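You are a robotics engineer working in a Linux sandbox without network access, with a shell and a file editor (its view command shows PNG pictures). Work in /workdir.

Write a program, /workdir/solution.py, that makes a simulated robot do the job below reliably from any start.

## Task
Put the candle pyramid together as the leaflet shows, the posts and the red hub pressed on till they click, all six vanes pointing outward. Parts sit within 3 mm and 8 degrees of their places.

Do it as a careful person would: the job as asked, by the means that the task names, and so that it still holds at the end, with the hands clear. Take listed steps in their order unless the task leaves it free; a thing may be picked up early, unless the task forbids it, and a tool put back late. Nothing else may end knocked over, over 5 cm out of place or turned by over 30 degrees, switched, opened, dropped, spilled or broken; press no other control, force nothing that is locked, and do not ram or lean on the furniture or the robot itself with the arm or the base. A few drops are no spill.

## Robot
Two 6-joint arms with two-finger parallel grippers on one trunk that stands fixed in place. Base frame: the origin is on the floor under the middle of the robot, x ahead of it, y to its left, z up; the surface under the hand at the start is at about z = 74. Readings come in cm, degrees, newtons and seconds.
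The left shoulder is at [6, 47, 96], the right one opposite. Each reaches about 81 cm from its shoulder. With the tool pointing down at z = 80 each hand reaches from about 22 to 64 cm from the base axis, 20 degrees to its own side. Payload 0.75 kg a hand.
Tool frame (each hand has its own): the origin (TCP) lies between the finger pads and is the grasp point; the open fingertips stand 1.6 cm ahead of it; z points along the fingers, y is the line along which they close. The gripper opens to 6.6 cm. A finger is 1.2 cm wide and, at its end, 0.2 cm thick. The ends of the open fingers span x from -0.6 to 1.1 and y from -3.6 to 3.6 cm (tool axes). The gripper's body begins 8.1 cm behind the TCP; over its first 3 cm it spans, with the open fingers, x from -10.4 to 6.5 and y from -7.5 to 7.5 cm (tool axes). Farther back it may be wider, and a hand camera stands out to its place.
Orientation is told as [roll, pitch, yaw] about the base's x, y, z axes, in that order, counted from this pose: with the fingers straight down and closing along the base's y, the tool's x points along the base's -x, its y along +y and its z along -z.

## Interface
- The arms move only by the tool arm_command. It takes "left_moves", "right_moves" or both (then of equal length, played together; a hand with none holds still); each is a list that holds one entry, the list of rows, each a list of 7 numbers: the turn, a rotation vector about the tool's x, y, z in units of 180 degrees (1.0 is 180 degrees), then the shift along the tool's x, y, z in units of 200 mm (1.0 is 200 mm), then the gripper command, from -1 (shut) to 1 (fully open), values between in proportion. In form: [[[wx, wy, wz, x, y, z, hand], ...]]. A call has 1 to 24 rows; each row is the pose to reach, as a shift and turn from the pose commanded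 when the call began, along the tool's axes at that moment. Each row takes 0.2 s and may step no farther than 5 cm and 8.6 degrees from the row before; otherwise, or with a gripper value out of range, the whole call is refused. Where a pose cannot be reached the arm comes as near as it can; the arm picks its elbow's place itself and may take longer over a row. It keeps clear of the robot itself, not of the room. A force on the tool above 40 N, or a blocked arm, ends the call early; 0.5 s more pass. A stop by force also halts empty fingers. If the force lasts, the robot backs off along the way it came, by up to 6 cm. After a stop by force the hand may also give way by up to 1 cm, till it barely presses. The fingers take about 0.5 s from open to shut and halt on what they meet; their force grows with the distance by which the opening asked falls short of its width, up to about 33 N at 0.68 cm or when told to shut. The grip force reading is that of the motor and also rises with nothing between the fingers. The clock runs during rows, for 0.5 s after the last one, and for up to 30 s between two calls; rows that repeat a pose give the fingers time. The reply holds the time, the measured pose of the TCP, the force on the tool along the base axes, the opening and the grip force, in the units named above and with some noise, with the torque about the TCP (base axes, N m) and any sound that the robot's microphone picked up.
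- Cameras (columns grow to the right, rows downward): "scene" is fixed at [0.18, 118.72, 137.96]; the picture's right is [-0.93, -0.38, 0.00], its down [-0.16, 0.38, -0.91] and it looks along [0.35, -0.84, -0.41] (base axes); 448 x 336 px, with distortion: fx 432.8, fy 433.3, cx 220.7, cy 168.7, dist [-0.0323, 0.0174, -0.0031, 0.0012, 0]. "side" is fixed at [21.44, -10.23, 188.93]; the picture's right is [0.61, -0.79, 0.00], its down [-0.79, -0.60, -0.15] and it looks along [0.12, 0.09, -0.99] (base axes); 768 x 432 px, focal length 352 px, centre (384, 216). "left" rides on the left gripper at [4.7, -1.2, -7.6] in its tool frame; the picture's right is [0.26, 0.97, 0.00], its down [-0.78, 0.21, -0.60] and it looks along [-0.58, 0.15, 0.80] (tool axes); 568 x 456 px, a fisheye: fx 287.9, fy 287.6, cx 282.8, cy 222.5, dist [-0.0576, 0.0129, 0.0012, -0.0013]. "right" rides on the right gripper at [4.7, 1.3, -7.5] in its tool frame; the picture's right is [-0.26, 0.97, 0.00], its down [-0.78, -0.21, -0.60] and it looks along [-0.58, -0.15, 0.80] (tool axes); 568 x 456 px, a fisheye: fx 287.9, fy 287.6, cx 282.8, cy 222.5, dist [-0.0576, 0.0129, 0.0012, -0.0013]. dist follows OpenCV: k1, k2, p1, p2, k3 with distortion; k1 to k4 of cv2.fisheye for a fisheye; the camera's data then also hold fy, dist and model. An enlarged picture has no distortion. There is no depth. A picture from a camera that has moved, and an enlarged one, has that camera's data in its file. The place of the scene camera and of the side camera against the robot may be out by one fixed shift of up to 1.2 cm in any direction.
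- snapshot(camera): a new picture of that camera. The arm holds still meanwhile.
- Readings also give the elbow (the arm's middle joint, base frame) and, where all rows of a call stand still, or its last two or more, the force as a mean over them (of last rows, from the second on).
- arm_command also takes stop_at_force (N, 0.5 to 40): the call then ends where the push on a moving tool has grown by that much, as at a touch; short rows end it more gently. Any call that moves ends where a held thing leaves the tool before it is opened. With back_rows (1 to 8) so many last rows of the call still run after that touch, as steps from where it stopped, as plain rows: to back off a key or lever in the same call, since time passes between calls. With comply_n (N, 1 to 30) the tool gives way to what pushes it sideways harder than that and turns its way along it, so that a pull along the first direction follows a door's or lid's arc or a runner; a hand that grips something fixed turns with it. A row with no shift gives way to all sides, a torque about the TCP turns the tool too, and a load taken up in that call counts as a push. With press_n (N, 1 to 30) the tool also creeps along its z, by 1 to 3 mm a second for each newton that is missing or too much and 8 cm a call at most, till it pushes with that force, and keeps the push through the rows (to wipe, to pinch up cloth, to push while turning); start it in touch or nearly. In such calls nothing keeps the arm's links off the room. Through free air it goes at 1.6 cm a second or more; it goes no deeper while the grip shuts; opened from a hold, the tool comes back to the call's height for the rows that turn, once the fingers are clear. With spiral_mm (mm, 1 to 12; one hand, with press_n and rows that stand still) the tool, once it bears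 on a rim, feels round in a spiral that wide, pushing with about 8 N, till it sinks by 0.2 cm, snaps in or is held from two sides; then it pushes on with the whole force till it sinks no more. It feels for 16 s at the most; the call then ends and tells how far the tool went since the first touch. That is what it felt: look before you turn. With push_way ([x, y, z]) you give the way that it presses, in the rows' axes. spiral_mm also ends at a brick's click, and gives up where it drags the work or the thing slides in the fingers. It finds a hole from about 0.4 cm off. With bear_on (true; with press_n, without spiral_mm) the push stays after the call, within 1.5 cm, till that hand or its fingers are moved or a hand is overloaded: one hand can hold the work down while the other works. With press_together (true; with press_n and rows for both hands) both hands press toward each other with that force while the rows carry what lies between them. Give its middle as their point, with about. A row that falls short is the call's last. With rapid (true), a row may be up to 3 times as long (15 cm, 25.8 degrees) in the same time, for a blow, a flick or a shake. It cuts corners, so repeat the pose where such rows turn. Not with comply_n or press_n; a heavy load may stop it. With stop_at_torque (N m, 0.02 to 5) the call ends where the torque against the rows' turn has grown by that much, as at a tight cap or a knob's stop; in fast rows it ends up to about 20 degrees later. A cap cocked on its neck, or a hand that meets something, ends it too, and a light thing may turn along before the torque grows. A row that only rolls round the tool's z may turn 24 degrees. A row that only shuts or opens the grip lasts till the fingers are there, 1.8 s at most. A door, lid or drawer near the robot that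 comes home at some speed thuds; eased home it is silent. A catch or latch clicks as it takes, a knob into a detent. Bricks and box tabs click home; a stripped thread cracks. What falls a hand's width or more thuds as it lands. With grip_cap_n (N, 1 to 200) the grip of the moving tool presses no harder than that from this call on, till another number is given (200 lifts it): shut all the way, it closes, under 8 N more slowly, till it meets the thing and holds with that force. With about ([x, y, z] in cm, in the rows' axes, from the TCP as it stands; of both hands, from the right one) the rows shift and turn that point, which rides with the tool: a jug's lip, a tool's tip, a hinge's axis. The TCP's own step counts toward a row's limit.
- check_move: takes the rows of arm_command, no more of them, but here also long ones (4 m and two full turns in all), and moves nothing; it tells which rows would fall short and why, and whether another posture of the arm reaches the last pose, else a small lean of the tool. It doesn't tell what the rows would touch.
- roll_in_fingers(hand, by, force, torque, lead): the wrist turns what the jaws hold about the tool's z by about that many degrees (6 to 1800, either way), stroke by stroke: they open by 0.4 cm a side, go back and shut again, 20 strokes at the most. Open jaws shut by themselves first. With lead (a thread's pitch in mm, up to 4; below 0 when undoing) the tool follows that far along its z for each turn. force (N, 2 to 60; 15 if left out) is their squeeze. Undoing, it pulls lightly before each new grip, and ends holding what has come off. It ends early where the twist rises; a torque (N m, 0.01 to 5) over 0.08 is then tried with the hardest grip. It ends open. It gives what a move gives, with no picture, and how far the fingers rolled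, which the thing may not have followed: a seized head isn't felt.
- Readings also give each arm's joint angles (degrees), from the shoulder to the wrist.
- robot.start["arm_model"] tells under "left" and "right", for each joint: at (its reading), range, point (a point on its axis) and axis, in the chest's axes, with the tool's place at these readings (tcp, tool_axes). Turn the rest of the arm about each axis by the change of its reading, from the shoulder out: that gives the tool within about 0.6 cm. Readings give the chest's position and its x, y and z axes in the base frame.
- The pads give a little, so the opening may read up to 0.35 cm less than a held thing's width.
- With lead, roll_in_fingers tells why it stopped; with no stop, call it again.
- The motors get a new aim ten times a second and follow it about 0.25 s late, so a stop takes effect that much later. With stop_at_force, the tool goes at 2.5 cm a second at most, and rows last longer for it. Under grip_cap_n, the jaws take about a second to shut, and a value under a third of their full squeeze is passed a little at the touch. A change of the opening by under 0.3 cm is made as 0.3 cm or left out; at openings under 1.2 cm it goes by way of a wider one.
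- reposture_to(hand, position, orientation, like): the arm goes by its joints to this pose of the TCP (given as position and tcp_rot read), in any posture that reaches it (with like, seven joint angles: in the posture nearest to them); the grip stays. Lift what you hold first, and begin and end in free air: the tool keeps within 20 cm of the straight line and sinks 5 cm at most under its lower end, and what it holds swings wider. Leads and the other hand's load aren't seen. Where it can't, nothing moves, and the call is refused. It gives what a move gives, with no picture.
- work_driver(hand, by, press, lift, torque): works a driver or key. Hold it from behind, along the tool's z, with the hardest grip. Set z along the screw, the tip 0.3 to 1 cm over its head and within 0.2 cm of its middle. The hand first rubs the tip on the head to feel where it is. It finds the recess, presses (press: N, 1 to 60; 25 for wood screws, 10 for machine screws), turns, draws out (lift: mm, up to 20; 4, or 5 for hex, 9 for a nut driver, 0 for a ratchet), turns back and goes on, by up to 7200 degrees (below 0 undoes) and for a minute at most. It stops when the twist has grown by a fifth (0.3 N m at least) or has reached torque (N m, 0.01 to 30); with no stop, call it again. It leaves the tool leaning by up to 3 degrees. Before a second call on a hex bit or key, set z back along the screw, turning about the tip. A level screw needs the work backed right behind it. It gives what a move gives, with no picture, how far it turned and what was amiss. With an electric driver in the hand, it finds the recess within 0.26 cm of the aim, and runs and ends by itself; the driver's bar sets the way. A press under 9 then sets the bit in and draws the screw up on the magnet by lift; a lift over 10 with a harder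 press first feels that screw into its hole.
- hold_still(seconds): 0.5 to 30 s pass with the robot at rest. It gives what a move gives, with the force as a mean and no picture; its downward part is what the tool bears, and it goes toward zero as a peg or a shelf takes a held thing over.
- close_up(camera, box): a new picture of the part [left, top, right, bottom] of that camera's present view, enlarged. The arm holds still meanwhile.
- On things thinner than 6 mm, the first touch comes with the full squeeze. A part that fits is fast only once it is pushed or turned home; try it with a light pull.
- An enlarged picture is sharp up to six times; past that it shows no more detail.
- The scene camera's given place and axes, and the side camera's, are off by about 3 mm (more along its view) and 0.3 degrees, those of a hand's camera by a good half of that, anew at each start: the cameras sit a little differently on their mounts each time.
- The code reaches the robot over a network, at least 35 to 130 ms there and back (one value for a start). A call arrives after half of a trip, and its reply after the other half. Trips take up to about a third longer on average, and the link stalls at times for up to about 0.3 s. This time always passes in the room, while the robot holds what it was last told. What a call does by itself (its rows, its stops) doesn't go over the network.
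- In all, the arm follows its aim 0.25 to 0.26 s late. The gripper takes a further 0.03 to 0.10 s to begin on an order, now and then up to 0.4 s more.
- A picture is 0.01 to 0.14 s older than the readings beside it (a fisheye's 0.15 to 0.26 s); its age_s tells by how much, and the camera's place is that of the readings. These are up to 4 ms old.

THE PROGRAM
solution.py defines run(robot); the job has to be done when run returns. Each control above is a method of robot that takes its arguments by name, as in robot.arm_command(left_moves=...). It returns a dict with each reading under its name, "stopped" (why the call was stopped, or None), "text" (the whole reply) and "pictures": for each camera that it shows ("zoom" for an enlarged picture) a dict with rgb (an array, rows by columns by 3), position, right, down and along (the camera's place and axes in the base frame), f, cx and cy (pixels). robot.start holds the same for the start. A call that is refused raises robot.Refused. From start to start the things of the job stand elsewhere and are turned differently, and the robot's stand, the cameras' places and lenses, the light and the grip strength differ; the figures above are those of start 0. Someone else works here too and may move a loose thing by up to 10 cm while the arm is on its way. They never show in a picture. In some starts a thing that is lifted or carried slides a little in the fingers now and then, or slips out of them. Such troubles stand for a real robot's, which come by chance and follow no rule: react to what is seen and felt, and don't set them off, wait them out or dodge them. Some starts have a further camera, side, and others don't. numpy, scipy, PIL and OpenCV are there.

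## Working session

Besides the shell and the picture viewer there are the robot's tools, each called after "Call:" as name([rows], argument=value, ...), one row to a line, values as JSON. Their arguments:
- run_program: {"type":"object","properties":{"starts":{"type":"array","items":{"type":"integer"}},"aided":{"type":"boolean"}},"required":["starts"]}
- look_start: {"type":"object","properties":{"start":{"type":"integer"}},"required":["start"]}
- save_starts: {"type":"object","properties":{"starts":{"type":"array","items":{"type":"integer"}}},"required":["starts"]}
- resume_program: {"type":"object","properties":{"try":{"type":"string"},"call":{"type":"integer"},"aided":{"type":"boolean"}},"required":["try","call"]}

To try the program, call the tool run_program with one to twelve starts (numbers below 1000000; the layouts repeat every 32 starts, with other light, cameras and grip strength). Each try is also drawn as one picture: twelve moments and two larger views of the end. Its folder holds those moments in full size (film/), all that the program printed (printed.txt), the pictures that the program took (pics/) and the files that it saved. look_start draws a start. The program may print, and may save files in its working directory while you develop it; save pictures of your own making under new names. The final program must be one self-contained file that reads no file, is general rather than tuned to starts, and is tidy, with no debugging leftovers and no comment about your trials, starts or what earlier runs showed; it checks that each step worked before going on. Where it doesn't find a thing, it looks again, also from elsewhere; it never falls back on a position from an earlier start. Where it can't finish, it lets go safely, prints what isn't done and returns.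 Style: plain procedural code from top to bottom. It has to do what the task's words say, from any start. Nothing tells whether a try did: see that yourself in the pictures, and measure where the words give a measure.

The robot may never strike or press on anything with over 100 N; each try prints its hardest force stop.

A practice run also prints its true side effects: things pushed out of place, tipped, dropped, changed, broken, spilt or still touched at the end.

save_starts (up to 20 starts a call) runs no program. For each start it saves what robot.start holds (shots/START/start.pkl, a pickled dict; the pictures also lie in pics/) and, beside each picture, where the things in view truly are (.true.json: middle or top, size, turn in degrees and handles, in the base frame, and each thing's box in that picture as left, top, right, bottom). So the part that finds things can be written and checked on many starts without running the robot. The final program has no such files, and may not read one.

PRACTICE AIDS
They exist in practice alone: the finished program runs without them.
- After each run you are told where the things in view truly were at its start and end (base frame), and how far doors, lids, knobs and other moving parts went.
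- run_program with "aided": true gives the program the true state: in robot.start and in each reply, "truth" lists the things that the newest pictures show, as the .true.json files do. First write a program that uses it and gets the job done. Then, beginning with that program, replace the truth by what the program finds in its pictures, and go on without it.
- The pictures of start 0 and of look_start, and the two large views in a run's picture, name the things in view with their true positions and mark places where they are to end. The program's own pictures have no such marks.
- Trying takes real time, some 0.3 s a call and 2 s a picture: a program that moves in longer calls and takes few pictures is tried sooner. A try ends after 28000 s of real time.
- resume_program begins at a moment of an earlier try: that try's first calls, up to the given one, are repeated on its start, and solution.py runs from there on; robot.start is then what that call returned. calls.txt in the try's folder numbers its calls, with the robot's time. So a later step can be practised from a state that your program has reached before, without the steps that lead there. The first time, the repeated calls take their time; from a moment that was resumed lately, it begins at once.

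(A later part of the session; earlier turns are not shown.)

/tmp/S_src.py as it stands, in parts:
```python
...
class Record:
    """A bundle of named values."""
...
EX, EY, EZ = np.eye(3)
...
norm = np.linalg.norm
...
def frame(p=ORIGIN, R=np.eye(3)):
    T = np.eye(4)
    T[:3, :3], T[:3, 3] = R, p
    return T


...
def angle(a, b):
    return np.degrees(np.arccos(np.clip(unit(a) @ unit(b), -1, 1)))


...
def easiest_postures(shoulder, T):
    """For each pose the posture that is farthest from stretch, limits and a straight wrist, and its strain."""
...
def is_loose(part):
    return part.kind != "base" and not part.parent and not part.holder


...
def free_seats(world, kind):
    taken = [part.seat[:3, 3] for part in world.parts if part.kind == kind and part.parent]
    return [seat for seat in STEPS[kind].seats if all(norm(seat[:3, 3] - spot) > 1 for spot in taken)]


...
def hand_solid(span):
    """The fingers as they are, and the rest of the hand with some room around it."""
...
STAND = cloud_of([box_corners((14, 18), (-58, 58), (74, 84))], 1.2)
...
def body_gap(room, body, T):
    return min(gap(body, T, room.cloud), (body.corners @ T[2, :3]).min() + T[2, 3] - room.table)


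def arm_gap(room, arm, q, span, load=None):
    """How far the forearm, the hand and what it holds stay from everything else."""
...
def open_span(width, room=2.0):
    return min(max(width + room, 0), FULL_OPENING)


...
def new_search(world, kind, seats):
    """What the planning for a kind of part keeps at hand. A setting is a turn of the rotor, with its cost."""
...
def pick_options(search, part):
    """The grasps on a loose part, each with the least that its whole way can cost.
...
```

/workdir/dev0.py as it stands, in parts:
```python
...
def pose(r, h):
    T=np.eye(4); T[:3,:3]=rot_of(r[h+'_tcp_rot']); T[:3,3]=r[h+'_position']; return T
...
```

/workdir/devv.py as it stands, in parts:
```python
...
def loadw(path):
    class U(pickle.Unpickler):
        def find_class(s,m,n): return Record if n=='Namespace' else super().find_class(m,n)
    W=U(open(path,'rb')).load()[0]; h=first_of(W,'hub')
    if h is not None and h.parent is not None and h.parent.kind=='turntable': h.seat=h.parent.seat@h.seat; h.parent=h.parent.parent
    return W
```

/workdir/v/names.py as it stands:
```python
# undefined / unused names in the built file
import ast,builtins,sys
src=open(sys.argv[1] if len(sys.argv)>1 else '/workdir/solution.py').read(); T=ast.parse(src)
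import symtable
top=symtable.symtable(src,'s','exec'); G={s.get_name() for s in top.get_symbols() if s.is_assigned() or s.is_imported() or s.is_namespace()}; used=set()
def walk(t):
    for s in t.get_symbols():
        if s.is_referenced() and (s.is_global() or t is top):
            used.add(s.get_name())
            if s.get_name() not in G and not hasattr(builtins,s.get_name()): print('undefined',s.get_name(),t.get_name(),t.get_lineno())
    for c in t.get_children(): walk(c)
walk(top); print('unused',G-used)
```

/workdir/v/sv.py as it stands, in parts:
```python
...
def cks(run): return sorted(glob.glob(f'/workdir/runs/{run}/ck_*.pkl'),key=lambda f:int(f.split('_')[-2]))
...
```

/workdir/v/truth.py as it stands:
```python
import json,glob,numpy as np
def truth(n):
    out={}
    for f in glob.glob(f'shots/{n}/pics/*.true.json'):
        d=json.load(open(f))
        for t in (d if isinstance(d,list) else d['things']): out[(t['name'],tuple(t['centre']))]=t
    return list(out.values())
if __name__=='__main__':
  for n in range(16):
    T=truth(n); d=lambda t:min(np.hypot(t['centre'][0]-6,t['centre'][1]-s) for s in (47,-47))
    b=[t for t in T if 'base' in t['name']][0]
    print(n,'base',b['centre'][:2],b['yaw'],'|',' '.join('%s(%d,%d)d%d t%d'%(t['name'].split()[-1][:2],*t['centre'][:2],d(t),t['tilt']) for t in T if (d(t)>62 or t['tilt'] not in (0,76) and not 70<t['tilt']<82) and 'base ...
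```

```bash
cd /workdir; cat > /tmp/a.py <<'E'
from sv import *
W=loadw(cks('040_start41')[-2]); W.spoiled={}
for p in W.parts: p.lost=False
p=[p for p in W.parts if p.kind=='tree' and is_loose(p)][0]
s=new_search(W,'tree',free_seats(W,'tree')); O=sorted(pick_options(s,p),key=lambda o:o.bound)
print([(q.kind,q.pose[:3,3].round()) for q in W.parts if norm(q.pose[:3,3]-p.pose[:3,3])<25])
for o in O[:400:12]:
    if not np.isfinite(o.bound): break
    T=frame(o.higher*EZ)@o.tools; q,st=easiest_postures(o.arm.shoulder,T); ks=[k for k in np.argsort(st) if np.isfinite(st[k])]
    print(round(o.bound,1),o.arm.side,round(o.width,1),o.higher,[(round(angle(T[k][:3,2],-EZ)),round(float(arm_gap(o.room,o.arm,q[k],open_span(o.width))),1),round(float(body_gap(Record(cloud=STAND,table=o.room.table),hand_solid(round(open_span(o.width),1)),T[k])),1)) for k in ks])
E
./py -u /tmp/a.py
```

```text
[('base', array([45.,  3., 76.])), ('leaflet', array([71.,  8., 74.])), ('long rack', array([ 57., -29.,  74.])), ('long rack', array([ 57., -14.,  74.])), ('tree', array([62., 12., 75.])), ('tree', array([62., -6., 75.])), ('vane', array([ 54., -22.,  75.])), ('vane', array([64., -7., 75.]))]
2.5 right 2.3 0 [(37, -0.7, -0.7), (63, -2.8, -2.8), (77, -5.2, -5.2)]
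3.4 right 2.2 0 [(67, -3.6, -3.6), (40, -0.9, -0.9), (81, -6.1, -6.1), (28, -0.5, -0.5)]
3.7 right 2.3 0.3 [(66, -3.1, -3.1), (43, -0.5, -0.5), (54, -1.3, -0.8), (79, -5.2, -5.2)]
3.9 right 2.3 0.3 [(61, -2.5, -2.5), (46, -1.4, -1.4), (32, -1.1, -1.1), (76, -4.8, -4.8)]
4.1 right 2.8 0.3 [(73, -4.0, -4.0), (33, -0.5, -0.5), (59, -1.9, -1.3), (45, -0.9, -0.9)]
4.3 right 2.6 0 [(70, -5.1, -5.1), (42, -1.2, -0.9), (30, -0.5, -0.4), (85, -7.6, -7.6)]
4.4 right 1.4 0 [(61, -2.8, -2.8), (46, -1.3, -1.3), (32, -1.2, -1.2), (76, -5.1, -5.1)]
4.5 right 2.3 0.3 [(59, -1.8, -1.5), (70, -3.7, -3.7), (50, -1.0, -0.5), (81, -5.6, -5.6)]
4.7 right 2.2 0.3 [(59, -1.9, -1.9), (30, -0.6, -0.6), (74, -4.5, -4.5), (45, -1.1, -0.9)]
4.8 right 2.8 0 [(73, -4.3, -4.3), (33, -0.8, -0.8), (59, -1.9, -1.6), (45, -1.2, -1.2)]
4.9 right 1.4 0 [(59, -2.3, -2.3), (70, -4.3, -4.3), (50, -1.4, -1.1), (81, -6.1, -6.1)]
5.0 right 2.6 0.3 [(66, -3.2, -3.2), (41, -1.1, -1.0), (79, -5.4, -5.4)]
5.1 right 1.8 0.6 [(37, -0.1, 0.0), (63, -2.2, -2.2), (77, -4.6, -4.6)]
5.2 right 2.6 0 [(63, -3.1, -3.1), (52, -1.9, -1.5), (76, -5.2, -5.2), (43, -1.4, -1.4)]
5.3 right 2.8 0.3 [(72, -3.8, -3.8), (60, -1.6, -1.2), (48, -0.6, -0.6), (37, -0.4, -0.0), (86, -6.1, -6.1)]
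5.3 right 1.8 0.6 [(66, -2.8, -2.8), (43, -0.1, -0.0), (79, -4.9, -4.9), (54, -1.2, -0.4)]
5.4 right 1.3 0 [(72, -4.5, -4.5), (48, -1.1, -0.7), (60, -2.5, -2.5), (37, -0.6, -0.4), (86, -6.7, -6.7)]
5.5 right 2.2 0 [(63, -3.1, -3.1), (72, -4.4, -4.4), (55, -1.8, -1.5)]
5.6 right 1.9 0 [(67, -3.3, -3.3), (40, -0.6, -0.6), (81, -5.8, -5.8)]
5.7 right 2.3 0 [(72, -4.4, -4.4), (62, -2.4, -2.4), (53, -1.8, -1.1), (84, -6.1, -6.1)]
5.7 right 1.7 0 [(45, -1.1, -1.1), (60, -2.2, -2.2), (30, -0.8, -0.8), (74, -4.8, -4.8)]
5.8 right 2.8 0.3 [(58, -1.6, -1.6), (43, -0.8, -0.8), (73, -4.3, -4.3)]
5.9 right 2.2 0 [(63, -3.0, -3.0), (72, -4.4, -4.4), (55, -1.8, -1.4), (82, -6.1, -6.1)]
6.0 right 2.8 0.3 [(63, -2.5, -2.5), (72, -3.9, -3.9), (55, -1.7, -1.0), (82, -5.6, -5.6)]
6.1 right 1.8 0.6 [(59, -1.9, -1.7), (70, -3.7, -3.7), (50, -1.1, -0.6), (81, -5.5, -5.5)]
6.2 right 2.2 0 [(43, -1.3, -1.3), (58, -2.1, -2.1), (73, -4.7, -4.7), (28, -0.9, -0.9)]
6.2 right 2.3 0 [(64, -2.0, -2.0), (39, -0.4, -0.2), (77, -4.3, -4.3)]
6.2 right 1.4 0.3 [(70, -4.0, -4.0), (59, -1.9, -1.9), (50, -1.2, -0.9), (81, -5.7, -5.7)]
6.3 right 2.8 0 [(46, -1.2, -1.2), (61, -2.4, -2.4), (31, -0.8, -0.8), (76, -5.0, -5.0)]
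6.4 right 1.9 0 [(63, -2.8, -2.8), (72, -4.2, -4.2), (55, -1.9, -1.2)]
6.5 right 2.6 0.3 [(69, -3.8, -3.8), (41, -1.1, -1.0), (29, -0.8, -0.7), (83, -6.1, -6.1)]
6.6 right 2.3 0.3 [(72, -4.1, -4.1), (62, -2.1, -2.1), (53, -1.6, -0.8), (84, -5.8, -5.8)]
6.6 right 1.7 0 [(72, -3.7, -3.7), (60, -1.8, -1.8), (49, -1.2, -0.4), (41, -0.8, -0.3), (85, -5.5, -5.5)]
6.7 right 2.3 0 [(47, -1.1, -1.1), (62, -2.5, -2.5), (32, -0.7, -0.7), (77, -5.1, -5.1)]
```

```bash
cd /workdir; python3 v/names.py; tar czf /tmp/bak/src_0930.tgz src v/*.py; rm -f STOP; df -h /workdir | tail -1
```

```text
undefined patch restore 2641
unused {'MEETING_SPOTS', 'run'}
/dev/vda        252G  9.2G   73G  12% /
```

Call:
run_program(starts=[55,85,73,92,86,90,64,65,66,67,68,69])

```text
start 55: the program ran to its end; ended at 1698 s after 978 calls; force stops 0; side effects: none; picture: runs/042_start55/film.png
truly, at the start (base frame, cm): pyramid base middle [54.0, -2.9, 75.9], turned 1.0 degrees; turntable middle [55.7, 17.2, 83.3], turned 127.0 degrees; fir tree middle [38.7, 13.8, 77.4], turned 125.0 degrees; candle middle [38.5, -31.3, 77.7], turned -90.0 degrees; fir tree middle [36.6, 4.1, 77.4], turned 7.0 degrees; candle middle [38.5, -36.8, 77.7], turned -90.0 degrees; fir tree middle [70.2, 22.6, 77.4], turned -71.0 degrees; candle middle [38.5, -42.3, 77.7], turned -90.0 degrees; three-armed crown middle [67.0, 37.9, 75.3], turned 157.0 degrees; vane middle [47.3, -21.4, 75.0], turned -29.0 degrees; vane middle [44.0, -30.3, 75.3], turned 92.0 degrees; vane middle [61.3, -16.8, 75.2], turned -23.0 degrees; vane middle [52.1, -37.8, 75.6], turned 43.0 degrees; vane middle [40.5, -49.5, 70.7], turned -159.0 degrees; vane middle [67.2, -34.7, 75.3], turned -174.0 degrees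; post middle [41.0, 36.7, 82.4], turned -90.0 degrees
truly, at the end (base frame, cm): pyramid base middle [54.0, -2.9, 75.9], turned 1.0 degrees; turntable middle [53.9, -2.9, 85.2], turned 128.0 degrees; fir tree middle [51.9, -0.3, 80.8], turned 95.0 degrees; candle middle [58.4, -10.5, 80.2], turned 50.0 degrees; fir tree middle [52.7, -6.0, 80.8], turned -1.0 degrees; candle middle [45.2, -2.9, 80.2], turned -111.0 degrees; fir tree middle [57.2, -2.4, 80.8], turned -160.0 degrees; candle middle [58.3, 4.8, 80.2], turned 55.0 degrees; three-armed crown middle [53.0, -1.4, 91.2], turned 121.0 degrees; vane middle [59.9, -6.8, 95.9], turned -33.0 degrees; vane middle [54.3, 4.2, 95.9], turned 87.0 degrees; vane middle [53.6, -10.0, 95.9], turned -93.0 degrees; vane middle [48.0, 1.0, 95.9], turned 147.0 degrees; vane middle [47.6, -6.2, 95.9], turned -153.0 degrees; vane middle [60.3, 0.4, 95.9], turned 27.0 degrees; post middle [61.2, -2.8, 83.3], turned -118.0 degrees
The pyramid is put together.

start 85: the program ran to its end; ended at 1634 s after 891 calls; force stops 0; side effects: none; picture: runs/042_start85/film.png
truly, at the start (base frame, cm): pyramid base middle [47.0, -2.3, 75.9], turned 0.0 degrees; turntable middle [58.6, 16.9, 83.8], turned 162.0 degrees; fir tree middle [47.1, 17.8, 77.4], turned -45.0 degrees; candle middle [33.5, -31.3, 77.7], turned -90.0 degrees; fir tree middle [31.8, -4.6, 77.4], turned -68.0 degrees; candle middle [33.5, -36.8, 77.7], turned -90.0 degrees; fir tree middle [43.6, 33.2, 77.4], turned 77.0 degrees; candle middle [33.5, -42.3, 77.7], turned -90.0 degrees; three-armed crown middle [57.5, 33.8, 75.3], turned 9.0 degrees; vane middle [45.0, -23.2, 76.3], turned -90.0 degrees; vane middle [63.9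, -1.4, 75.1], turned 91.0 degrees; vane middle [57.1, -26.5, 75.2], turned 4.0 degrees; vane middle [65.8, -42.0, 75.1], turned -37.0 degrees; vane middle [39.2, -40.1, 75.1], turned -114.0 degrees; vane middle [48.8, -34.9, 75.5], turned 26.0 degrees; post middle [36.0, 36.7, 82.4], turned -90.0 degrees
truly, at the end (base frame, cm): pyramid base middle [47.1, -2.2, 75.9], turned 0.0 degrees; turntable middle [47.1, -2.3, 85.2], turned 167.0 degrees; fir tree middle [48.0, -5.4, 80.8], turned 5.0 degrees; candle middle [33.5, -31.3, 77.7], turned -90.0 degrees; fir tree middle [43.9, -1.6, 80.8], turned -11.0 degrees; candle middle [33.5, -36.8, 77.7], turned -90.0 degrees; fir tree middle [49.3, 0.1, 80.8], turned 167.0 degrees; candle middle [33.5, -42.3, 77.7], turned -90.0 degrees; three-armed crown middle [48.8, -2.3, 91.2], turned 0.0 degrees; vane middle [54.2, -2.5, 95.9], turned -2.0 degrees; vane middle [67.7, -1.3, 75.3], turned 59.0 degrees; vane middle [43.3, -8.4, 95.9], turned -122.0 degrees; vane middle [39.9, -2.1, 95.9], turned 178.0 degrees; vane middle [43.7, 4.0, 95.9], turned 118.0 degrees; vane middle [50.5, -8.6, 95.9], turned -62.0 degrees; post middle [43.5, -8.5, 83.3], turned -104.0 degrees
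stopped by request at 14 parts

start 73: the program ran to its end; ended at 1833 s after 1093 calls; force stops 0; side effects: none; picture: runs/042_start73/film.png
truly, at the start (base frame, cm): pyramid base middle [44.9, 2.5, 75.9], turned 8.0 degrees; turntable middle [60.0, 23.2, 84.2], turned -90.0 degrees; fir tree middle [62.4, 12.4, 77.4], turned -84.0 degrees; candle middle [38.5, -26.3, 77.7], turned -90.0 degrees; fir tree middle [32.2, 26.5, 77.4], turned 43.0 degrees; candle middle [38.5, -31.8, 77.7], turned -90.0 degrees; fir tree middle [64.4, -0.7, 77.4], turned -140.0 degrees; candle middle [38.5, -37.3, 77.7], turned -90.0 degrees; three-armed crown middle [53.0, 40.1, 75.3], turned 102.0 degrees; vane middle [41.0, -43.6, 75.1], turned -171.0 degrees; vane middle [55.5, -18.5, 75.5], turned 60.0 degrees; vane middle [64.3, -11.5, 75.5], turned -96.0 degrees; vane middle [50.0, -32.7, 76.3], turned -90.0 degrees; vane middle [74.0, -25.7, 75.1], turned 93.0 degrees; vane middle [70.0, -37.0, 75.1], turned 43.0 degrees; post middle [41.0, 41.7, 82.4], turned -90.0 degrees
truly, at the end (base frame, cm): pyramid base middle [45.0, 2.5, 75.9], turned 9.0 degrees; turntable middle [45.0, 2.5, 85.2], turned -177.0 degrees; fir tree middle [41.7, 2.3, 80.8], turned 62.0 degrees; candle middle [38.5, -26.3, 77.7], turned -90.0 degrees; fir tree middle [46.5, 5.5, 80.8], turned 9.0 degrees; candle middle [38.5, -31.8, 77.7], turned -90.0 degrees; fir tree middle [46.8, -0.3, 80.8], turned 12.0 degrees; candle middle [38.5, -37.3, 77.7], turned -90.0 degrees; three-armed crown middle [46.7, 2.7, 91.2], turned 9.0 degrees; vane middle [43.2, 9.4, 95.9], turned 105.0 degrees; vane middle [39.9, -2.5, 95.9], turned -135.0 degrees; vane middle [64.4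, -11.5, 75.5], turned -98.0 degrees; vane middle [38.1, 4.4, 95.9], turned 165.0 degrees; vane middle [46.7, -4.4, 95.9], turned -75.0 degrees; vane middle [51.9, 0.6, 95.9], turned -15.0 degrees; post middle [40.5, 8.1, 83.3], turned -157.0 degrees
Not done: 1 x vane, 3 x candle

start 92: the program ran to its end; ended at 868 s after 480 calls; force stops 0; side effects: pyramid tree0 on the floor; picture: runs/042_start92/film.png
truly, at the start (base frame, cm): pyramid base middle [53.6, -2.3, 75.9], turned 7.0 degrees; turntable middle [65.0, 18.2, 84.2], turned -90.0 degrees; fir tree middle [39.8, 38.6, 77.4], turned -75.0 degrees; candle middle [43.5, -31.3, 77.7], turned -90.0 degrees; fir tree middle [38.2, 12.9, 77.4], turned 179.0 degrees; candle middle [43.5, -36.8, 77.7], turned -90.0 degrees; fir tree middle [52.9, 24.7, 77.4], turned -78.0 degrees; candle middle [43.5, -42.3, 77.7], turned -90.0 degrees; three-armed crown middle [65.7, 33.5, 75.3], turned 83.0 degrees; vane middle [54.7, -32.6, 75.3], turned 27.0 degrees; vane middle [61.0, -22.0, 75.5], turned 74.0 degrees; vane middle [69.0, -23.2, 76.3], turned -90.0 degrees; vane middle [65.0, -45.7, 75.1], turned -132.0 degrees; vane middle [78.1, -31.2, 75.1], turned -54.0 degrees; vane middle [65.3, -34.2, 75.5], turned -138.0 degrees; post middle [46.0, 36.7, 82.4], turned -90.0 degrees
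truly, at the end (base frame, cm): pyramid base middle [53.6, -2.3, 75.9], turned 7.0 degrees; turntable middle [53.6, -2.3, 85.2], turned -25.0 degrees; fir tree middle [-84.6, 11.1, 1.2], turned 88.0 degrees; candle middle [43.5, -31.3, 77.7], turned -90.0 degrees; fir tree middle [50.9, -4.2, 80.8], turned -104.0 degrees; candle middle [43.5, -36.8, 77.7], turned -90.0 degrees; fir tree middle [53.3, 1.0, 80.8], turned 143.0 degrees; candle middle [43.5, -42.3, 77.7], turned -90.0 degrees; three-armed crown middle [65.7, 33.5, 75.3], turned 83.0 degrees; vane middle [54.7, -32.6, 75.3], turned 27.0 degrees; vane middle [61.0, -22.0, 75.5], turned 74.0 degrees; vane middle [69.0, -23.2, 76.3], turned -90.0 degrees; vane middle [65.0, -45.7, 75.1], turned -132.0 degrees; vane middle [78.1, -31.2, 75.1], turned -54.0 degrees; vane middle [65.3, -34.2, 75.5], turned -138.0 degrees; post middle [46.0, 36.7, 82.4], turned -90.0 degrees
Not done: 1 x tree, 3 x post, 1 x crown, 1 x hub, 6 x vane, 3 x candle

start 86: the program ran to its end; ended at 1849 s after 974 calls; force stops 0; side effects: none; picture: runs/042_start86/film.png
truly, at the start (base frame, cm): pyramid base middle [42.4, -7.5, 75.9], turned 7.0 degrees; turntable middle [55.0, 13.2, 84.2], turned -90.0 degrees; fir tree middle [25.7, -15.8, 77.4], turned 1.0 degrees; candle middle [33.5, -36.3, 77.7], turned -90.0 degrees; fir tree middle [30.0, 22.2, 77.4], turned 122.0 degrees; candle middle [33.5, -41.8, 77.7], turned -90.0 degrees; fir tree middle [41.0, 8.6, 77.4], turned -143.0 degrees; candle middle [33.5, -47.3, 77.7], turned -90.0 degrees; three-armed crown middle [55.8, 29.8, 75.3], turned -95.0 degrees; vane middle [45.0, -28.2, 76.3], turned -90.0 degrees; vane middle [52.0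, -28.2, 76.3], turned -90.0 degrees; vane middle [59.0, -28.2, 76.3], turned -90.0 degrees; vane middle [43.7, -46.6, 75.1], turned 30.0 degrees; vane middle [77.6, -39.2, 75.1], turned 100.0 degrees; vane middle [58.7, -41.6, 75.5], turned 75.0 degrees; post middle [36.0, 31.7, 82.4], turned -90.0 degrees
truly, at the end (base frame, cm): pyramid base middle [42.4, -7.6, 75.9], turned 7.0 degrees; turntable middle [42.4, -7.6, 85.2], turned 175.0 degrees; fir tree middle [39.1, -7.3, 80.8], turned -167.0 degrees; candle middle [47.7, -14.6, 80.2], turned -166.0 degrees; fir tree middle [43.8, -10.6, 80.8], turned -112.0 degrees; candle middle [33.7, -8.6, 80.2], turned 38.0 degrees; fir tree middle [44.3, -4.8, 80.8], turned 32.0 degrees; candle middle [45.9, 0.5, 80.2], turned -107.0 degrees; three-armed crown middle [41.7, -9.2, 91.2], turned -113.0 degrees; vane middle [39.5, -14.1, 95.9], turned -114.0 degrees; vane middle [38.2, -1.8, 95.9], turned 126.0 degrees; vane middle [49.5, -6.9, 95.9], turned 6.0 degrees; vane middle [45.3, -1.1, 95.9], turned 66.0 degrees; vane middle [46.6, -13.4, 95.9], turned -54.0 degrees; vane middle [35.3, -8.3, 95.9], turned -174.0 degrees; post middle [49.6, -6.7, 83.3], turned -97.0 degrees
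The pyramid is put together.

start 90: the program ran to its end; ended at 1825 s after 1036 calls; force stops 0; side effects: none; picture: runs/042_start90/film.png
truly, at the start (base frame, cm): pyramid base middle [53.6, 3.1, 75.9], turned 4.0 degrees; turntable middle [60.0, 23.2, 84.2], turned -90.0 degrees; fir tree middle [34.9, 7.7, 77.4], turned -48.0 degrees; candle middle [38.5, -26.3, 77.7], turned -90.0 degrees; fir tree middle [34.8, -4.3, 77.4], turned -136.0 degrees; candle middle [38.5, -31.8, 77.7], turned -90.0 degrees; fir tree middle [37.5, 13.9, 77.4], turned -80.0 degrees; candle middle [38.5, -37.3, 77.7], turned -90.0 degrees; three-armed crown middle [55.6, 38.1, 75.3], turned 80.0 degrees; vane middle [71.5, -24.7, 75.1], turned -69.0 degrees; vane middle [60.7, -19.7, 75.3], turned -19.0 degrees; vane middle [48.8, -16.1, 75.2], turned -58.0 degrees; vane middle [57.8, -37.2, 75.1], turned 151.0 degrees; vane middle [45.8, -39.9, 75.3], turned -123.0 degrees; vane middle [49.3, -24.1, 75.1], turned 177.0 degrees; post middle [41.0, 41.7, 82.4], turned -90.0 degrees
truly, at the end (base frame, cm): pyramid base middle [54.1, 2.7, 75.9], turned 7.0 degrees; turntable middle [54.1, 2.7, 85.2], turned 78.0 degrees; fir tree middle [54.8, 5.9, 80.8], turned 156.0 degrees; candle middle [59.4, -4.4, 80.2], turned 32.0 degrees; fir tree middle [50.9, 1.7, 80.8], turned 33.0 degrees; candle middle [57.6, 10.7, 80.2], turned 3.0 degrees; fir tree middle [56.5, 0.4, 80.8], turned 103.0 degrees; candle middle [45.4, 1.7, 80.2], turned -84.0 degrees; three-armed crown middle [55.8, 2.8, 91.2], turned 7.0 degrees; vane middle [51.8, 9.5, 95.9], turned 109.0 degrees; vane middle [56.4, -4.1, 95.9], turned -71.0 degrees; vane middle [58.8, 8.0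, 95.9], turned 49.0 degrees; vane middle [47.1, 4.1, 95.9], turned 169.0 degrees; vane middle [49.3, -2.7, 95.9], turned -131.0 degrees; vane middle [61.1, 1.3, 95.9], turned -11.0 degrees; post middle [61.3, 3.5, 83.3], turned -134.0 degrees
The pyramid is put together.

start 64: the program ran to its end; ended at 1505 s after 835 calls; force stops 0; side effects: none; picture: runs/042_start64/film.png
truly, at the start (base frame, cm): pyramid base middle [46.3, 4.2, 75.9], turned -7.0 degrees; turntable middle [55.0, 23.2, 84.2], turned -90.0 degrees; fir tree middle [29.5, 32.2, 77.4], turned 118.0 degrees; candle middle [33.5, -26.3, 77.7], turned -90.0 degrees; fir tree middle [40.9, 40.5, 77.4], turned -98.0 degrees; candle middle [33.5, -31.8, 77.7], turned -90.0 degrees; fir tree middle [40.3, 27.7, 77.4], turned 133.0 degrees; candle middle [33.5, -37.3, 77.7], turned -90.0 degrees; three-armed crown middle [55.0, 39.9, 75.3], turned -38.0 degrees; vane middle [49.1, -29.4, 75.4], turned -108.0 degrees; vane middle [44.6, -16.3, 75.1], turned 153.0 degrees; vane middle [49.0, -40.6, 75.1], turned -92.0 degrees; vane middle [37.3, -45.5, 75.1], turned -57.0 degrees; vane middle [65.6, -26.7, 75.1], turned -35.0 degrees; vane middle [69.6, -38.9, 75.1], turned -92.0 degrees; post middle [36.0, 41.7, 82.4], turned -90.0 degrees
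truly, at the end (base frame, cm): pyramid base middle [46.4, 4.1, 75.9], turned -7.0 degrees; turntable middle [46.4, 4.1, 85.2], turned 4.0 degrees; fir tree middle [44.5, 6.8, 80.8], turned 47.0 degrees; candle middle [49.8, -4.1, 80.2], turned 82.0 degrees; fir tree middle [44.8, 1.1, 80.8], turned 94.0 degrees; candle middle [37.7, 5.2, 80.2], turned 56.0 degrees; fir tree middle [49.7, 4.3, 80.8], turned 42.0 degrees; candle middle [51.7, 11.0, 80.2], turned 72.0 degrees; three-armed crown middle [45.3, 2.6, 91.2], turned -127.0 degrees; vane middle [53.2, 6.2, 95.9], turned 18.0 degrees; vane middle [47.9, 11.1, 95.9], turned 78.0 degrees; vane middle [39.5, 1.9, 95.9], turned -162.0 degrees; vane middle [41.1, 8.9, 95.9], turned 138.0 degrees; vane middle [51.6, -0.7, 95.9], turned -42.0 degrees; vane middle [44.8, -2.9, 95.9], turned -102.0 degrees; post middle [43.6, 10.7, 83.3], turned -69.0 degrees
The pyramid is put together.

start 65: the program ran to its end; ended at 1841 s after 1030 calls; force stops 0; side effects: none; picture: runs/042_start65/film.png
truly, at the start (base frame, cm): pyramid base middle [47.0, -2.3, 75.9], turned 0.0 degrees; turntable middle [60.9, 17.5, 83.3], turned -35.0 degrees; fir tree middle [30.1, 23.6, 77.4], turned -164.0 degrees; candle middle [33.5, -31.3, 77.7], turned -90.0 degrees; fir tree middle [31.2, 14.4, 77.4], turned -115.0 degrees; candle middle [33.5, -36.8, 77.7], turned -90.0 degrees; fir tree middle [26.2, 14.7, 77.4], turned 63.0 degrees; candle middle [33.5, -42.3, 77.7], turned -90.0 degrees; three-armed crown middle [54.7, 37.3, 75.3], turned 126.0 degrees; vane middle [31.3, 6.0, 75.1], turned 99.0 degrees; vane middle [52.0, -23.2, 76.3], turned -90.0 degrees; vane middle [64.6, -22.5, 75.1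], turned -105.0 degrees; vane middle [43.0, -35.7, 75.5], turned 36.0 degrees; vane middle [77.4, -31.5, 75.1], turned -6.0 degrees; vane middle [44.0, -19.9, 75.5], turned 81.0 degrees; post middle [36.0, 36.7, 82.4], turned -90.0 degrees
truly, at the end (base frame, cm): pyramid base middle [46.6, -1.9, 75.9], turned -4.0 degrees; turntable middle [46.6, -2.0, 85.2], turned 141.0 degrees; fir tree middle [44.0, 0.1, 80.8], turned 89.0 degrees; candle middle [50.5, -9.8, 80.2], turned 76.0 degrees; fir tree middle [46.0, -5.2, 80.8], turned -106.0 degrees; candle middle [37.9, -1.3, 80.2], turned 7.0 degrees; fir tree middle [49.7, -0.8, 80.8], turned 62.0 degrees; candle middle [51.5, 5.4, 80.2], turned -4.0 degrees; three-armed crown middle [45.8, -0.4, 91.2], turned 116.0 degrees; vane middle [41.4, 3.0, 95.9], turned 136.0 degrees; vane middle [51.8, -6.9, 95.9], turned -44.0 degrees; vane middle [39.7, -4.0, 95.9], turned -164.0 degrees; vane middle [44.9, -8.9, 95.9], turned -104.0 degrees; vane middle [48.3, 5.0, 95.9], turned 76.0 degrees; vane middle [53.4, 0.1, 95.9], turned 16.0 degrees; post middle [42.6, -7.9, 83.3], turned -87.0 degrees
The pyramid is put together.

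start 66: the program ran to its end; ended at 1094 s after 686 calls; force stops 0; side effects: pyramid vane3 is still touched; picture: runs/042_start66/film.png
truly, at the start (base frame, cm): pyramid base middle [52.5, -8.3, 75.9], turned -4.0 degrees; turntable middle [55.0, 13.2, 84.2], turned -90.0 degrees; fir tree middle [29.8, 6.4, 77.4], turned -22.0 degrees; candle middle [33.5, -36.3, 77.7], turned -90.0 degrees; fir tree middle [43.2, 24.1, 77.4], turned 67.0 degrees; candle middle [33.5, -41.8, 77.7], turned -90.0 degrees; fir tree middle [29.5, 19.5, 77.4], turned 30.0 degrees; candle middle [33.5, -47.3, 77.7], turned -90.0 degrees; three-armed crown middle [66.3, 29.5, 75.3], turned -12.0 degrees; vane middle [53.1, -31.8, 75.1], turned -151.0 degrees; vane middle [57.1, -25.7, 75.5], turned 8.0 degrees; vane middle [40.4, -42.7, 75.1], turned -80.0 degrees; vane middle [32.2, -15.7, 75.1], turned 36.0 degrees; vane middle [32.3, -51.9, 75.1], turned 166.0 degrees; vane middle [70.3, -36.5, 75.1], turned -100.0 degrees; post middle [36.0, 31.7, 82.4], turned -90.0 degrees
truly, at the end (base frame, cm): pyramid base middle [52.5, -8.1, 75.9], turned -3.0 degrees; turntable middle [52.6, -8.1, 85.2], turned -81.0 degrees; fir tree middle [53.2, -11.3, 80.8], turned -55.0 degrees; candle middle [33.5, -36.3, 77.7], turned -90.0 degrees; fir tree middle [55.1, -6.0, 80.8], turned 135.0 degrees; candle middle [33.5, -41.8, 77.7], turned -90.0 degrees; fir tree middle [49.5, -6.9, 80.8], turned -92.0 degrees; candle middle [33.5, -47.3, 77.7], turned -90.0 degrees; three-armed crown middle [54.2, -8.2, 91.2], turned -4.0 degrees; vane middle [53.1, -31.8, 75.1], turned -151.0 degrees; vane middle [57.1, -25.7, 75.5], turned 8.0 degrees; vane middle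 [40.4, -42.7, 75.1], turned -80.0 degrees; vane middle [38.4, -1.1, 89.6], turned -94.0 degrees; vane middle [32.3, -51.9, 75.1], turned 166.0 degrees; vane middle [70.3, -36.5, 75.1], turned -100.0 degrees; post middle [48.6, -14.1, 83.3], turned 177.0 degrees
stopped by request at 9 parts

start 67: the program ran to its end; ended at 1645 s after 936 calls; force stops 0; side effects: none; picture: runs/042_start67/film.png
truly, at the start (base frame, cm): pyramid base middle [55.0, -11.3, 75.9], turned 177.0 degrees; turntable middle [60.0, 8.2, 84.2], turned -90.0 degrees; fir tree middle [35.5, 19.6, 77.4], turned -6.0 degrees; candle middle [38.5, -41.3, 77.7], turned -90.0 degrees; fir tree middle [39.7, -11.8, 77.4], turned 145.0 degrees; candle middle [38.5, -46.8, 77.7], turned -90.0 degrees; fir tree middle [49.5, 4.0, 77.4], turned -54.0 degrees; candle middle [38.5, -52.3, 77.7], turned -90.0 degrees; three-armed crown middle [57.0, 25.8, 75.3], turned 151.0 degrees; vane middle [33.8, -30.6, 75.3], turned -97.0 degrees; vane middle [48.9, -54.3, 75.1], turned -146.0 degrees; vane middle [63.4, -34.8, 75.1], turned 133.0 degrees; vane middle [50.5, -43.3, 75.5], turned -115.0 degrees; vane middle [57.0, -47.7, 76.3], turned -90.0 degrees; vane middle [66.6, -49.6, 75.3], turned 159.0 degrees; post middle [41.0, 26.7, 82.4], turned -90.0 degrees
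truly, at the end (base frame, cm): pyramid base middle [53.6, -8.4, 75.9], turned 139.0 degrees; turntable middle [53.6, -8.4, 85.2], turned -127.0 degrees; fir tree middle [56.9, -8.8, 80.8], turned -103.0 degrees; candle middle [45.3, -11.2, 80.2], turned -11.0 degrees; fir tree middle [52.3, -5.4, 80.8], turned 46.0 degrees; candle middle [55.3, 0.2, 80.2], turned 40.0 degrees; fir tree middle [51.6, -11.0, 80.8], turned -73.0 degrees; candle middle [60.3, -14.1, 80.2], turned -12.0 degrees; three-armed crown middle [52.3, -7.3, 91.2], turned 139.0 degrees; vane middle [60.3, -5.8, 95.9], turned 22.0 degrees; vane middle [47.0, -11.1, 95.9], turned -158.0 degrees; vane middle [52.5, -15.5, 95.9], turned -98.0 degrees; vane middle [54.6, -1.3, 95.9], turned 82.0 degrees; vane middle [48.0, -4.0, 95.9], turned 142.0 degrees; vane middle [59.2, -12.8, 95.9], turned -38.0 degrees; post middle [52.2, -15.5, 83.3], turned 173.0 degrees
The pyramid is put together.

start 68: the program ran to its end; ended at 808 s after 445 calls; force stops 0; side effects: pyramid tree2 on the floor; picture: runs/042_start68/film.png
truly, at the start (base frame, cm): pyramid base middle [41.8, -5.5, 75.9], turned -6.0 degrees; turntable middle [50.0, 13.2, 84.2], turned -90.0 degrees; fir tree middle [25.9, -4.0, 77.4], turned -149.0 degrees; candle middle [28.5, -36.3, 77.7], turned -90.0 degrees; fir tree middle [27.5, 12.3, 78.0], turned -5.0 degrees; candle middle [28.5, -41.8, 77.7], turned -90.0 degrees; fir tree middle [25.9, 4.7, 77.4], turned 76.0 degrees; candle middle [28.5, -47.3, 77.7], turned -90.0 degrees; three-armed crown middle [52.6, 30.1, 75.3], turned 87.0 degrees; vane middle [35.1, -28.8, 75.1], turned 90.0 degrees; vane middle [47.0, -28.2, 76.3], turned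 -90.0 degrees; vane middle [54.0, -24.2, 75.4], turned 66.0 degrees; vane middle [40.0, -42.7, 76.3], turned -90.0 degrees; vane middle [50.6, -50.8, 75.1], turned 171.0 degrees; vane middle [53.3, -41.0, 75.5], turned 103.0 degrees; post middle [31.0, 31.7, 82.4], turned -90.0 degrees
truly, at the end (base frame, cm): pyramid base middle [41.8, -5.5, 75.9], turned -6.0 degrees; turntable middle [41.8, -5.5, 85.2], turned -110.0 degrees; fir tree middle [40.7, -8.6, 80.8], turned 162.0 degrees; candle middle [28.5, -36.3, 77.7], turned -90.0 degrees; fir tree middle [39.7, -3.0, 80.8], turned 159.0 degrees; candle middle [28.5, -41.8, 77.7], turned -90.0 degrees; fir tree middle [33.6, 5.6, 1.2], turned -108.0 degrees; candle middle [28.5, -47.3, 77.7], turned -90.0 degrees; three-armed crown middle [52.6, 30.1, 75.3], turned 87.0 degrees; vane middle [35.1, -28.8, 75.1], turned 90.0 degrees; vane middle [47.0, -28.2, 76.3], turned -90.0 degrees; vane middle [54.0, -24.2, 75.4], turned 66.0 degrees; vane middle [40.0, -42.7, 76.3], turned -90.0 degrees; vane middle [50.6, -50.8, 75.1], turned 171.0 degrees; vane middle [53.3, -41.0, 75.5], turned 103.0 degrees; post middle [31.0, 31.7, 82.4], turned -90.0 degrees
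stopped by request at 3 parts

start 69: the program ran to its end; ended at 1771 s after 1022 calls; force stops 0; side effects: none; picture: runs/042_start69/film.png
truly, at the start (base frame, cm): pyramid base middle [48.5, 3.4, 75.9], turned 4.0 degrees; turntable middle [55.0, 23.3, 84.2], turned -90.0 degrees; fir tree middle [45.1, 16.4, 75.2], turned -172.0 degrees; candle middle [33.5, -26.3, 77.7], turned -90.0 degrees; fir tree middle [30.7, -1.0, 77.4], turned 140.0 degrees; candle middle [33.5, -31.8, 77.7], turned -90.0 degrees; fir tree middle [41.2, 31.2, 77.4], turned 167.0 degrees; candle middle [33.5, -37.3, 77.7], turned -90.0 degrees; three-armed crown middle [55.2, 39.1, 75.3], turned 76.0 degrees; vane middle [45.0, -18.2, 76.3], turned -90.0 degrees; vane middle [52.0, -18.2, 76.3], turned -90.0 degrees; vane middle [60.9, -23.1, 75.1], turned 145.0 degrees; vane middle [45.1, -32.0, 75.1], turned 139.0 degrees; vane middle [74.3, -38.9, 75.1], turned -11.0 degrees; vane middle [59.0, -32.7, 76.3], turned -90.0 degrees; post middle [36.0, 41.7, 82.4], turned -90.0 degrees
truly, at the end (base frame, cm): pyramid base middle [48.4, 3.2, 75.9], turned 3.0 degrees; turntable middle [48.4, 3.2, 85.2], turned 81.0 degrees; fir tree middle [45.3, 2.1, 80.8], turned -74.0 degrees; candle middle [53.2, -4.2, 80.2], turned 62.0 degrees; fir tree middle [51.0, 1.1, 80.8], turned 12.0 degrees; candle middle [39.7, 2.8, 80.2], turned 173.0 degrees; fir tree middle [48.9, 6.5, 80.8], turned 139.0 degrees; candle middle [52.4, 11.0, 80.2], turned -5.0 degrees; three-armed crown middle [50.2, 3.3, 91.2], turned 3.0 degrees; vane middle [43.7, 8.6, 95.9], turned 131.0 degrees; vane middle [50.7, 10.0, 95.9], turned 71.0 degrees; vane middle [53.2, -2.1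, 95.9], turned -49.0 degrees; vane middle [46.1, -3.5, 95.9], turned -109.0 degrees; vane middle [41.4, 1.8, 95.9], turned -169.0 degrees; vane middle [55.4, 4.7, 95.9], turned 11.0 degrees; post middle [45.2, -3.2, 83.3], turned -130.0 degrees
The pyramid is put together.
```

```bash
cd /workdir; grep -n "next_way\|pick \|drag\|place \|thud\|set_down\|hand_over\|STOP" runs/042_start92/log.txt | cut -c1-170 | head -30; echo; grep -n "next_way\|pick \|drag\|place \|thud\|set_down\|hand_over\|STOP" runs/042_start68/log.txt | cut -c1-170 | head -30
```

```text
29:[74 119s] next_way == turntable cost 1.0 pick by 0 left tilt 45 w0.5/0.5 at [65. 19.] (0s)
34:[81 161s] pick turntable True open [0.38, 6.61] clicks 0 (45s)
36:[82 161s] next_way == turntable cost 0.0 place by 0 tilt 44 (0s)
43:[101 185s] place turntable True open [1.78, 6.61] clicks 0 (49s)
44:[101 185s] next_way == tree cost 0.5 pick by 0 left tilt 45 w2.3/2.3 at [40. 39.] (0s)
48:[111 201s]     arm_command STOP=None ['heard: thud, thud, thud, thud']
50:[113 205s] pick tree False open [1.71, 6.61] clicks 0 (25s)
95:[206 373s] next_way == tree cost 1.1 pick by 0 left tilt 65 w2.3/2.3 at [38. 13.] (1s)
100:[215 395s] pick tree True open [2.27, 6.61] clicks 0 (25s)
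102:[216 395s] next_way == tree cost 0.2 place by 0 tilt 67 (0s)
109:[236 418s] place tree True open [3.64, 6.61] clicks 0 (45s)
110:[236 418s] next_way == tree cost 3.4 pick by 0 left tilt 44 w1.7/1.7 at [53. 25.] (2s)
115:[245 436s] pick tree True open [2.1, 6.61] clicks 0 (20s)
117:[246 436s] next_way == tree cost 2.7 place by 60 tilt 42 (1s)
125:[257 456s] next_way == tree cost 0.3 place by 0 tilt 44 (0s)
132:[281 492s] place tree True open [3.46, 6.58] clicks 0 (59s)

29:[74 128s] next_way == turntable cost 0.4 pick by 0 left tilt 25 w0.5/0.5 at [49. 13.] (0s)
34:[82 170s] pick turntable True open [0.38, 6.59] clicks 0 (40s)
36:[83 170s] next_way == turntable cost 0.1 place by 0 tilt 23 (0s)
45:[119 211s] place turntable True open [1.79, 6.59] clicks 0 (85s)
46:[119 211s] next_way == tree cost 1.0 pick by 0 right tilt 64 w2.3/2.3 at [25. -4.] (8s)
51:[127 236s] pick tree True open [1.79, 2.22] clicks 0 (28s)
53:[128 236s] next_way == tree cost 0.1 place by 0 tilt 66 (0s)
60:[148 261s] place tree True open [6.59, 3.61] clicks 0 (53s)
61:[148 261s] next_way == tree cost 1.5 pick by 0 left tilt 45 w2.3/2.3 at [27. 12.] (5s)
66:[155 281s] pick tree True open [1.98, 3.61] clicks 0 (24s)
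68:[156 281s] next_way == tree cost 0.6 place by 0 tilt 42 (0s)
79:[205 345s] place tree True open [3.34, 6.59] clicks 0 (125s)
80:[205 345s] next_way == tree cost 2.4 pick by 0 left tilt 45 w1.7/1.7 at [25.  5.] (5s)
85:[214 367s]     arm_command STOP=stopped in row 7 (left hand): the held thing left the tool; the commanded pose is now the measured one ['heard: thud, thud']
87:[214 367s] pick tree True open [0.0, 6.59] clicks 0 (27s)
```

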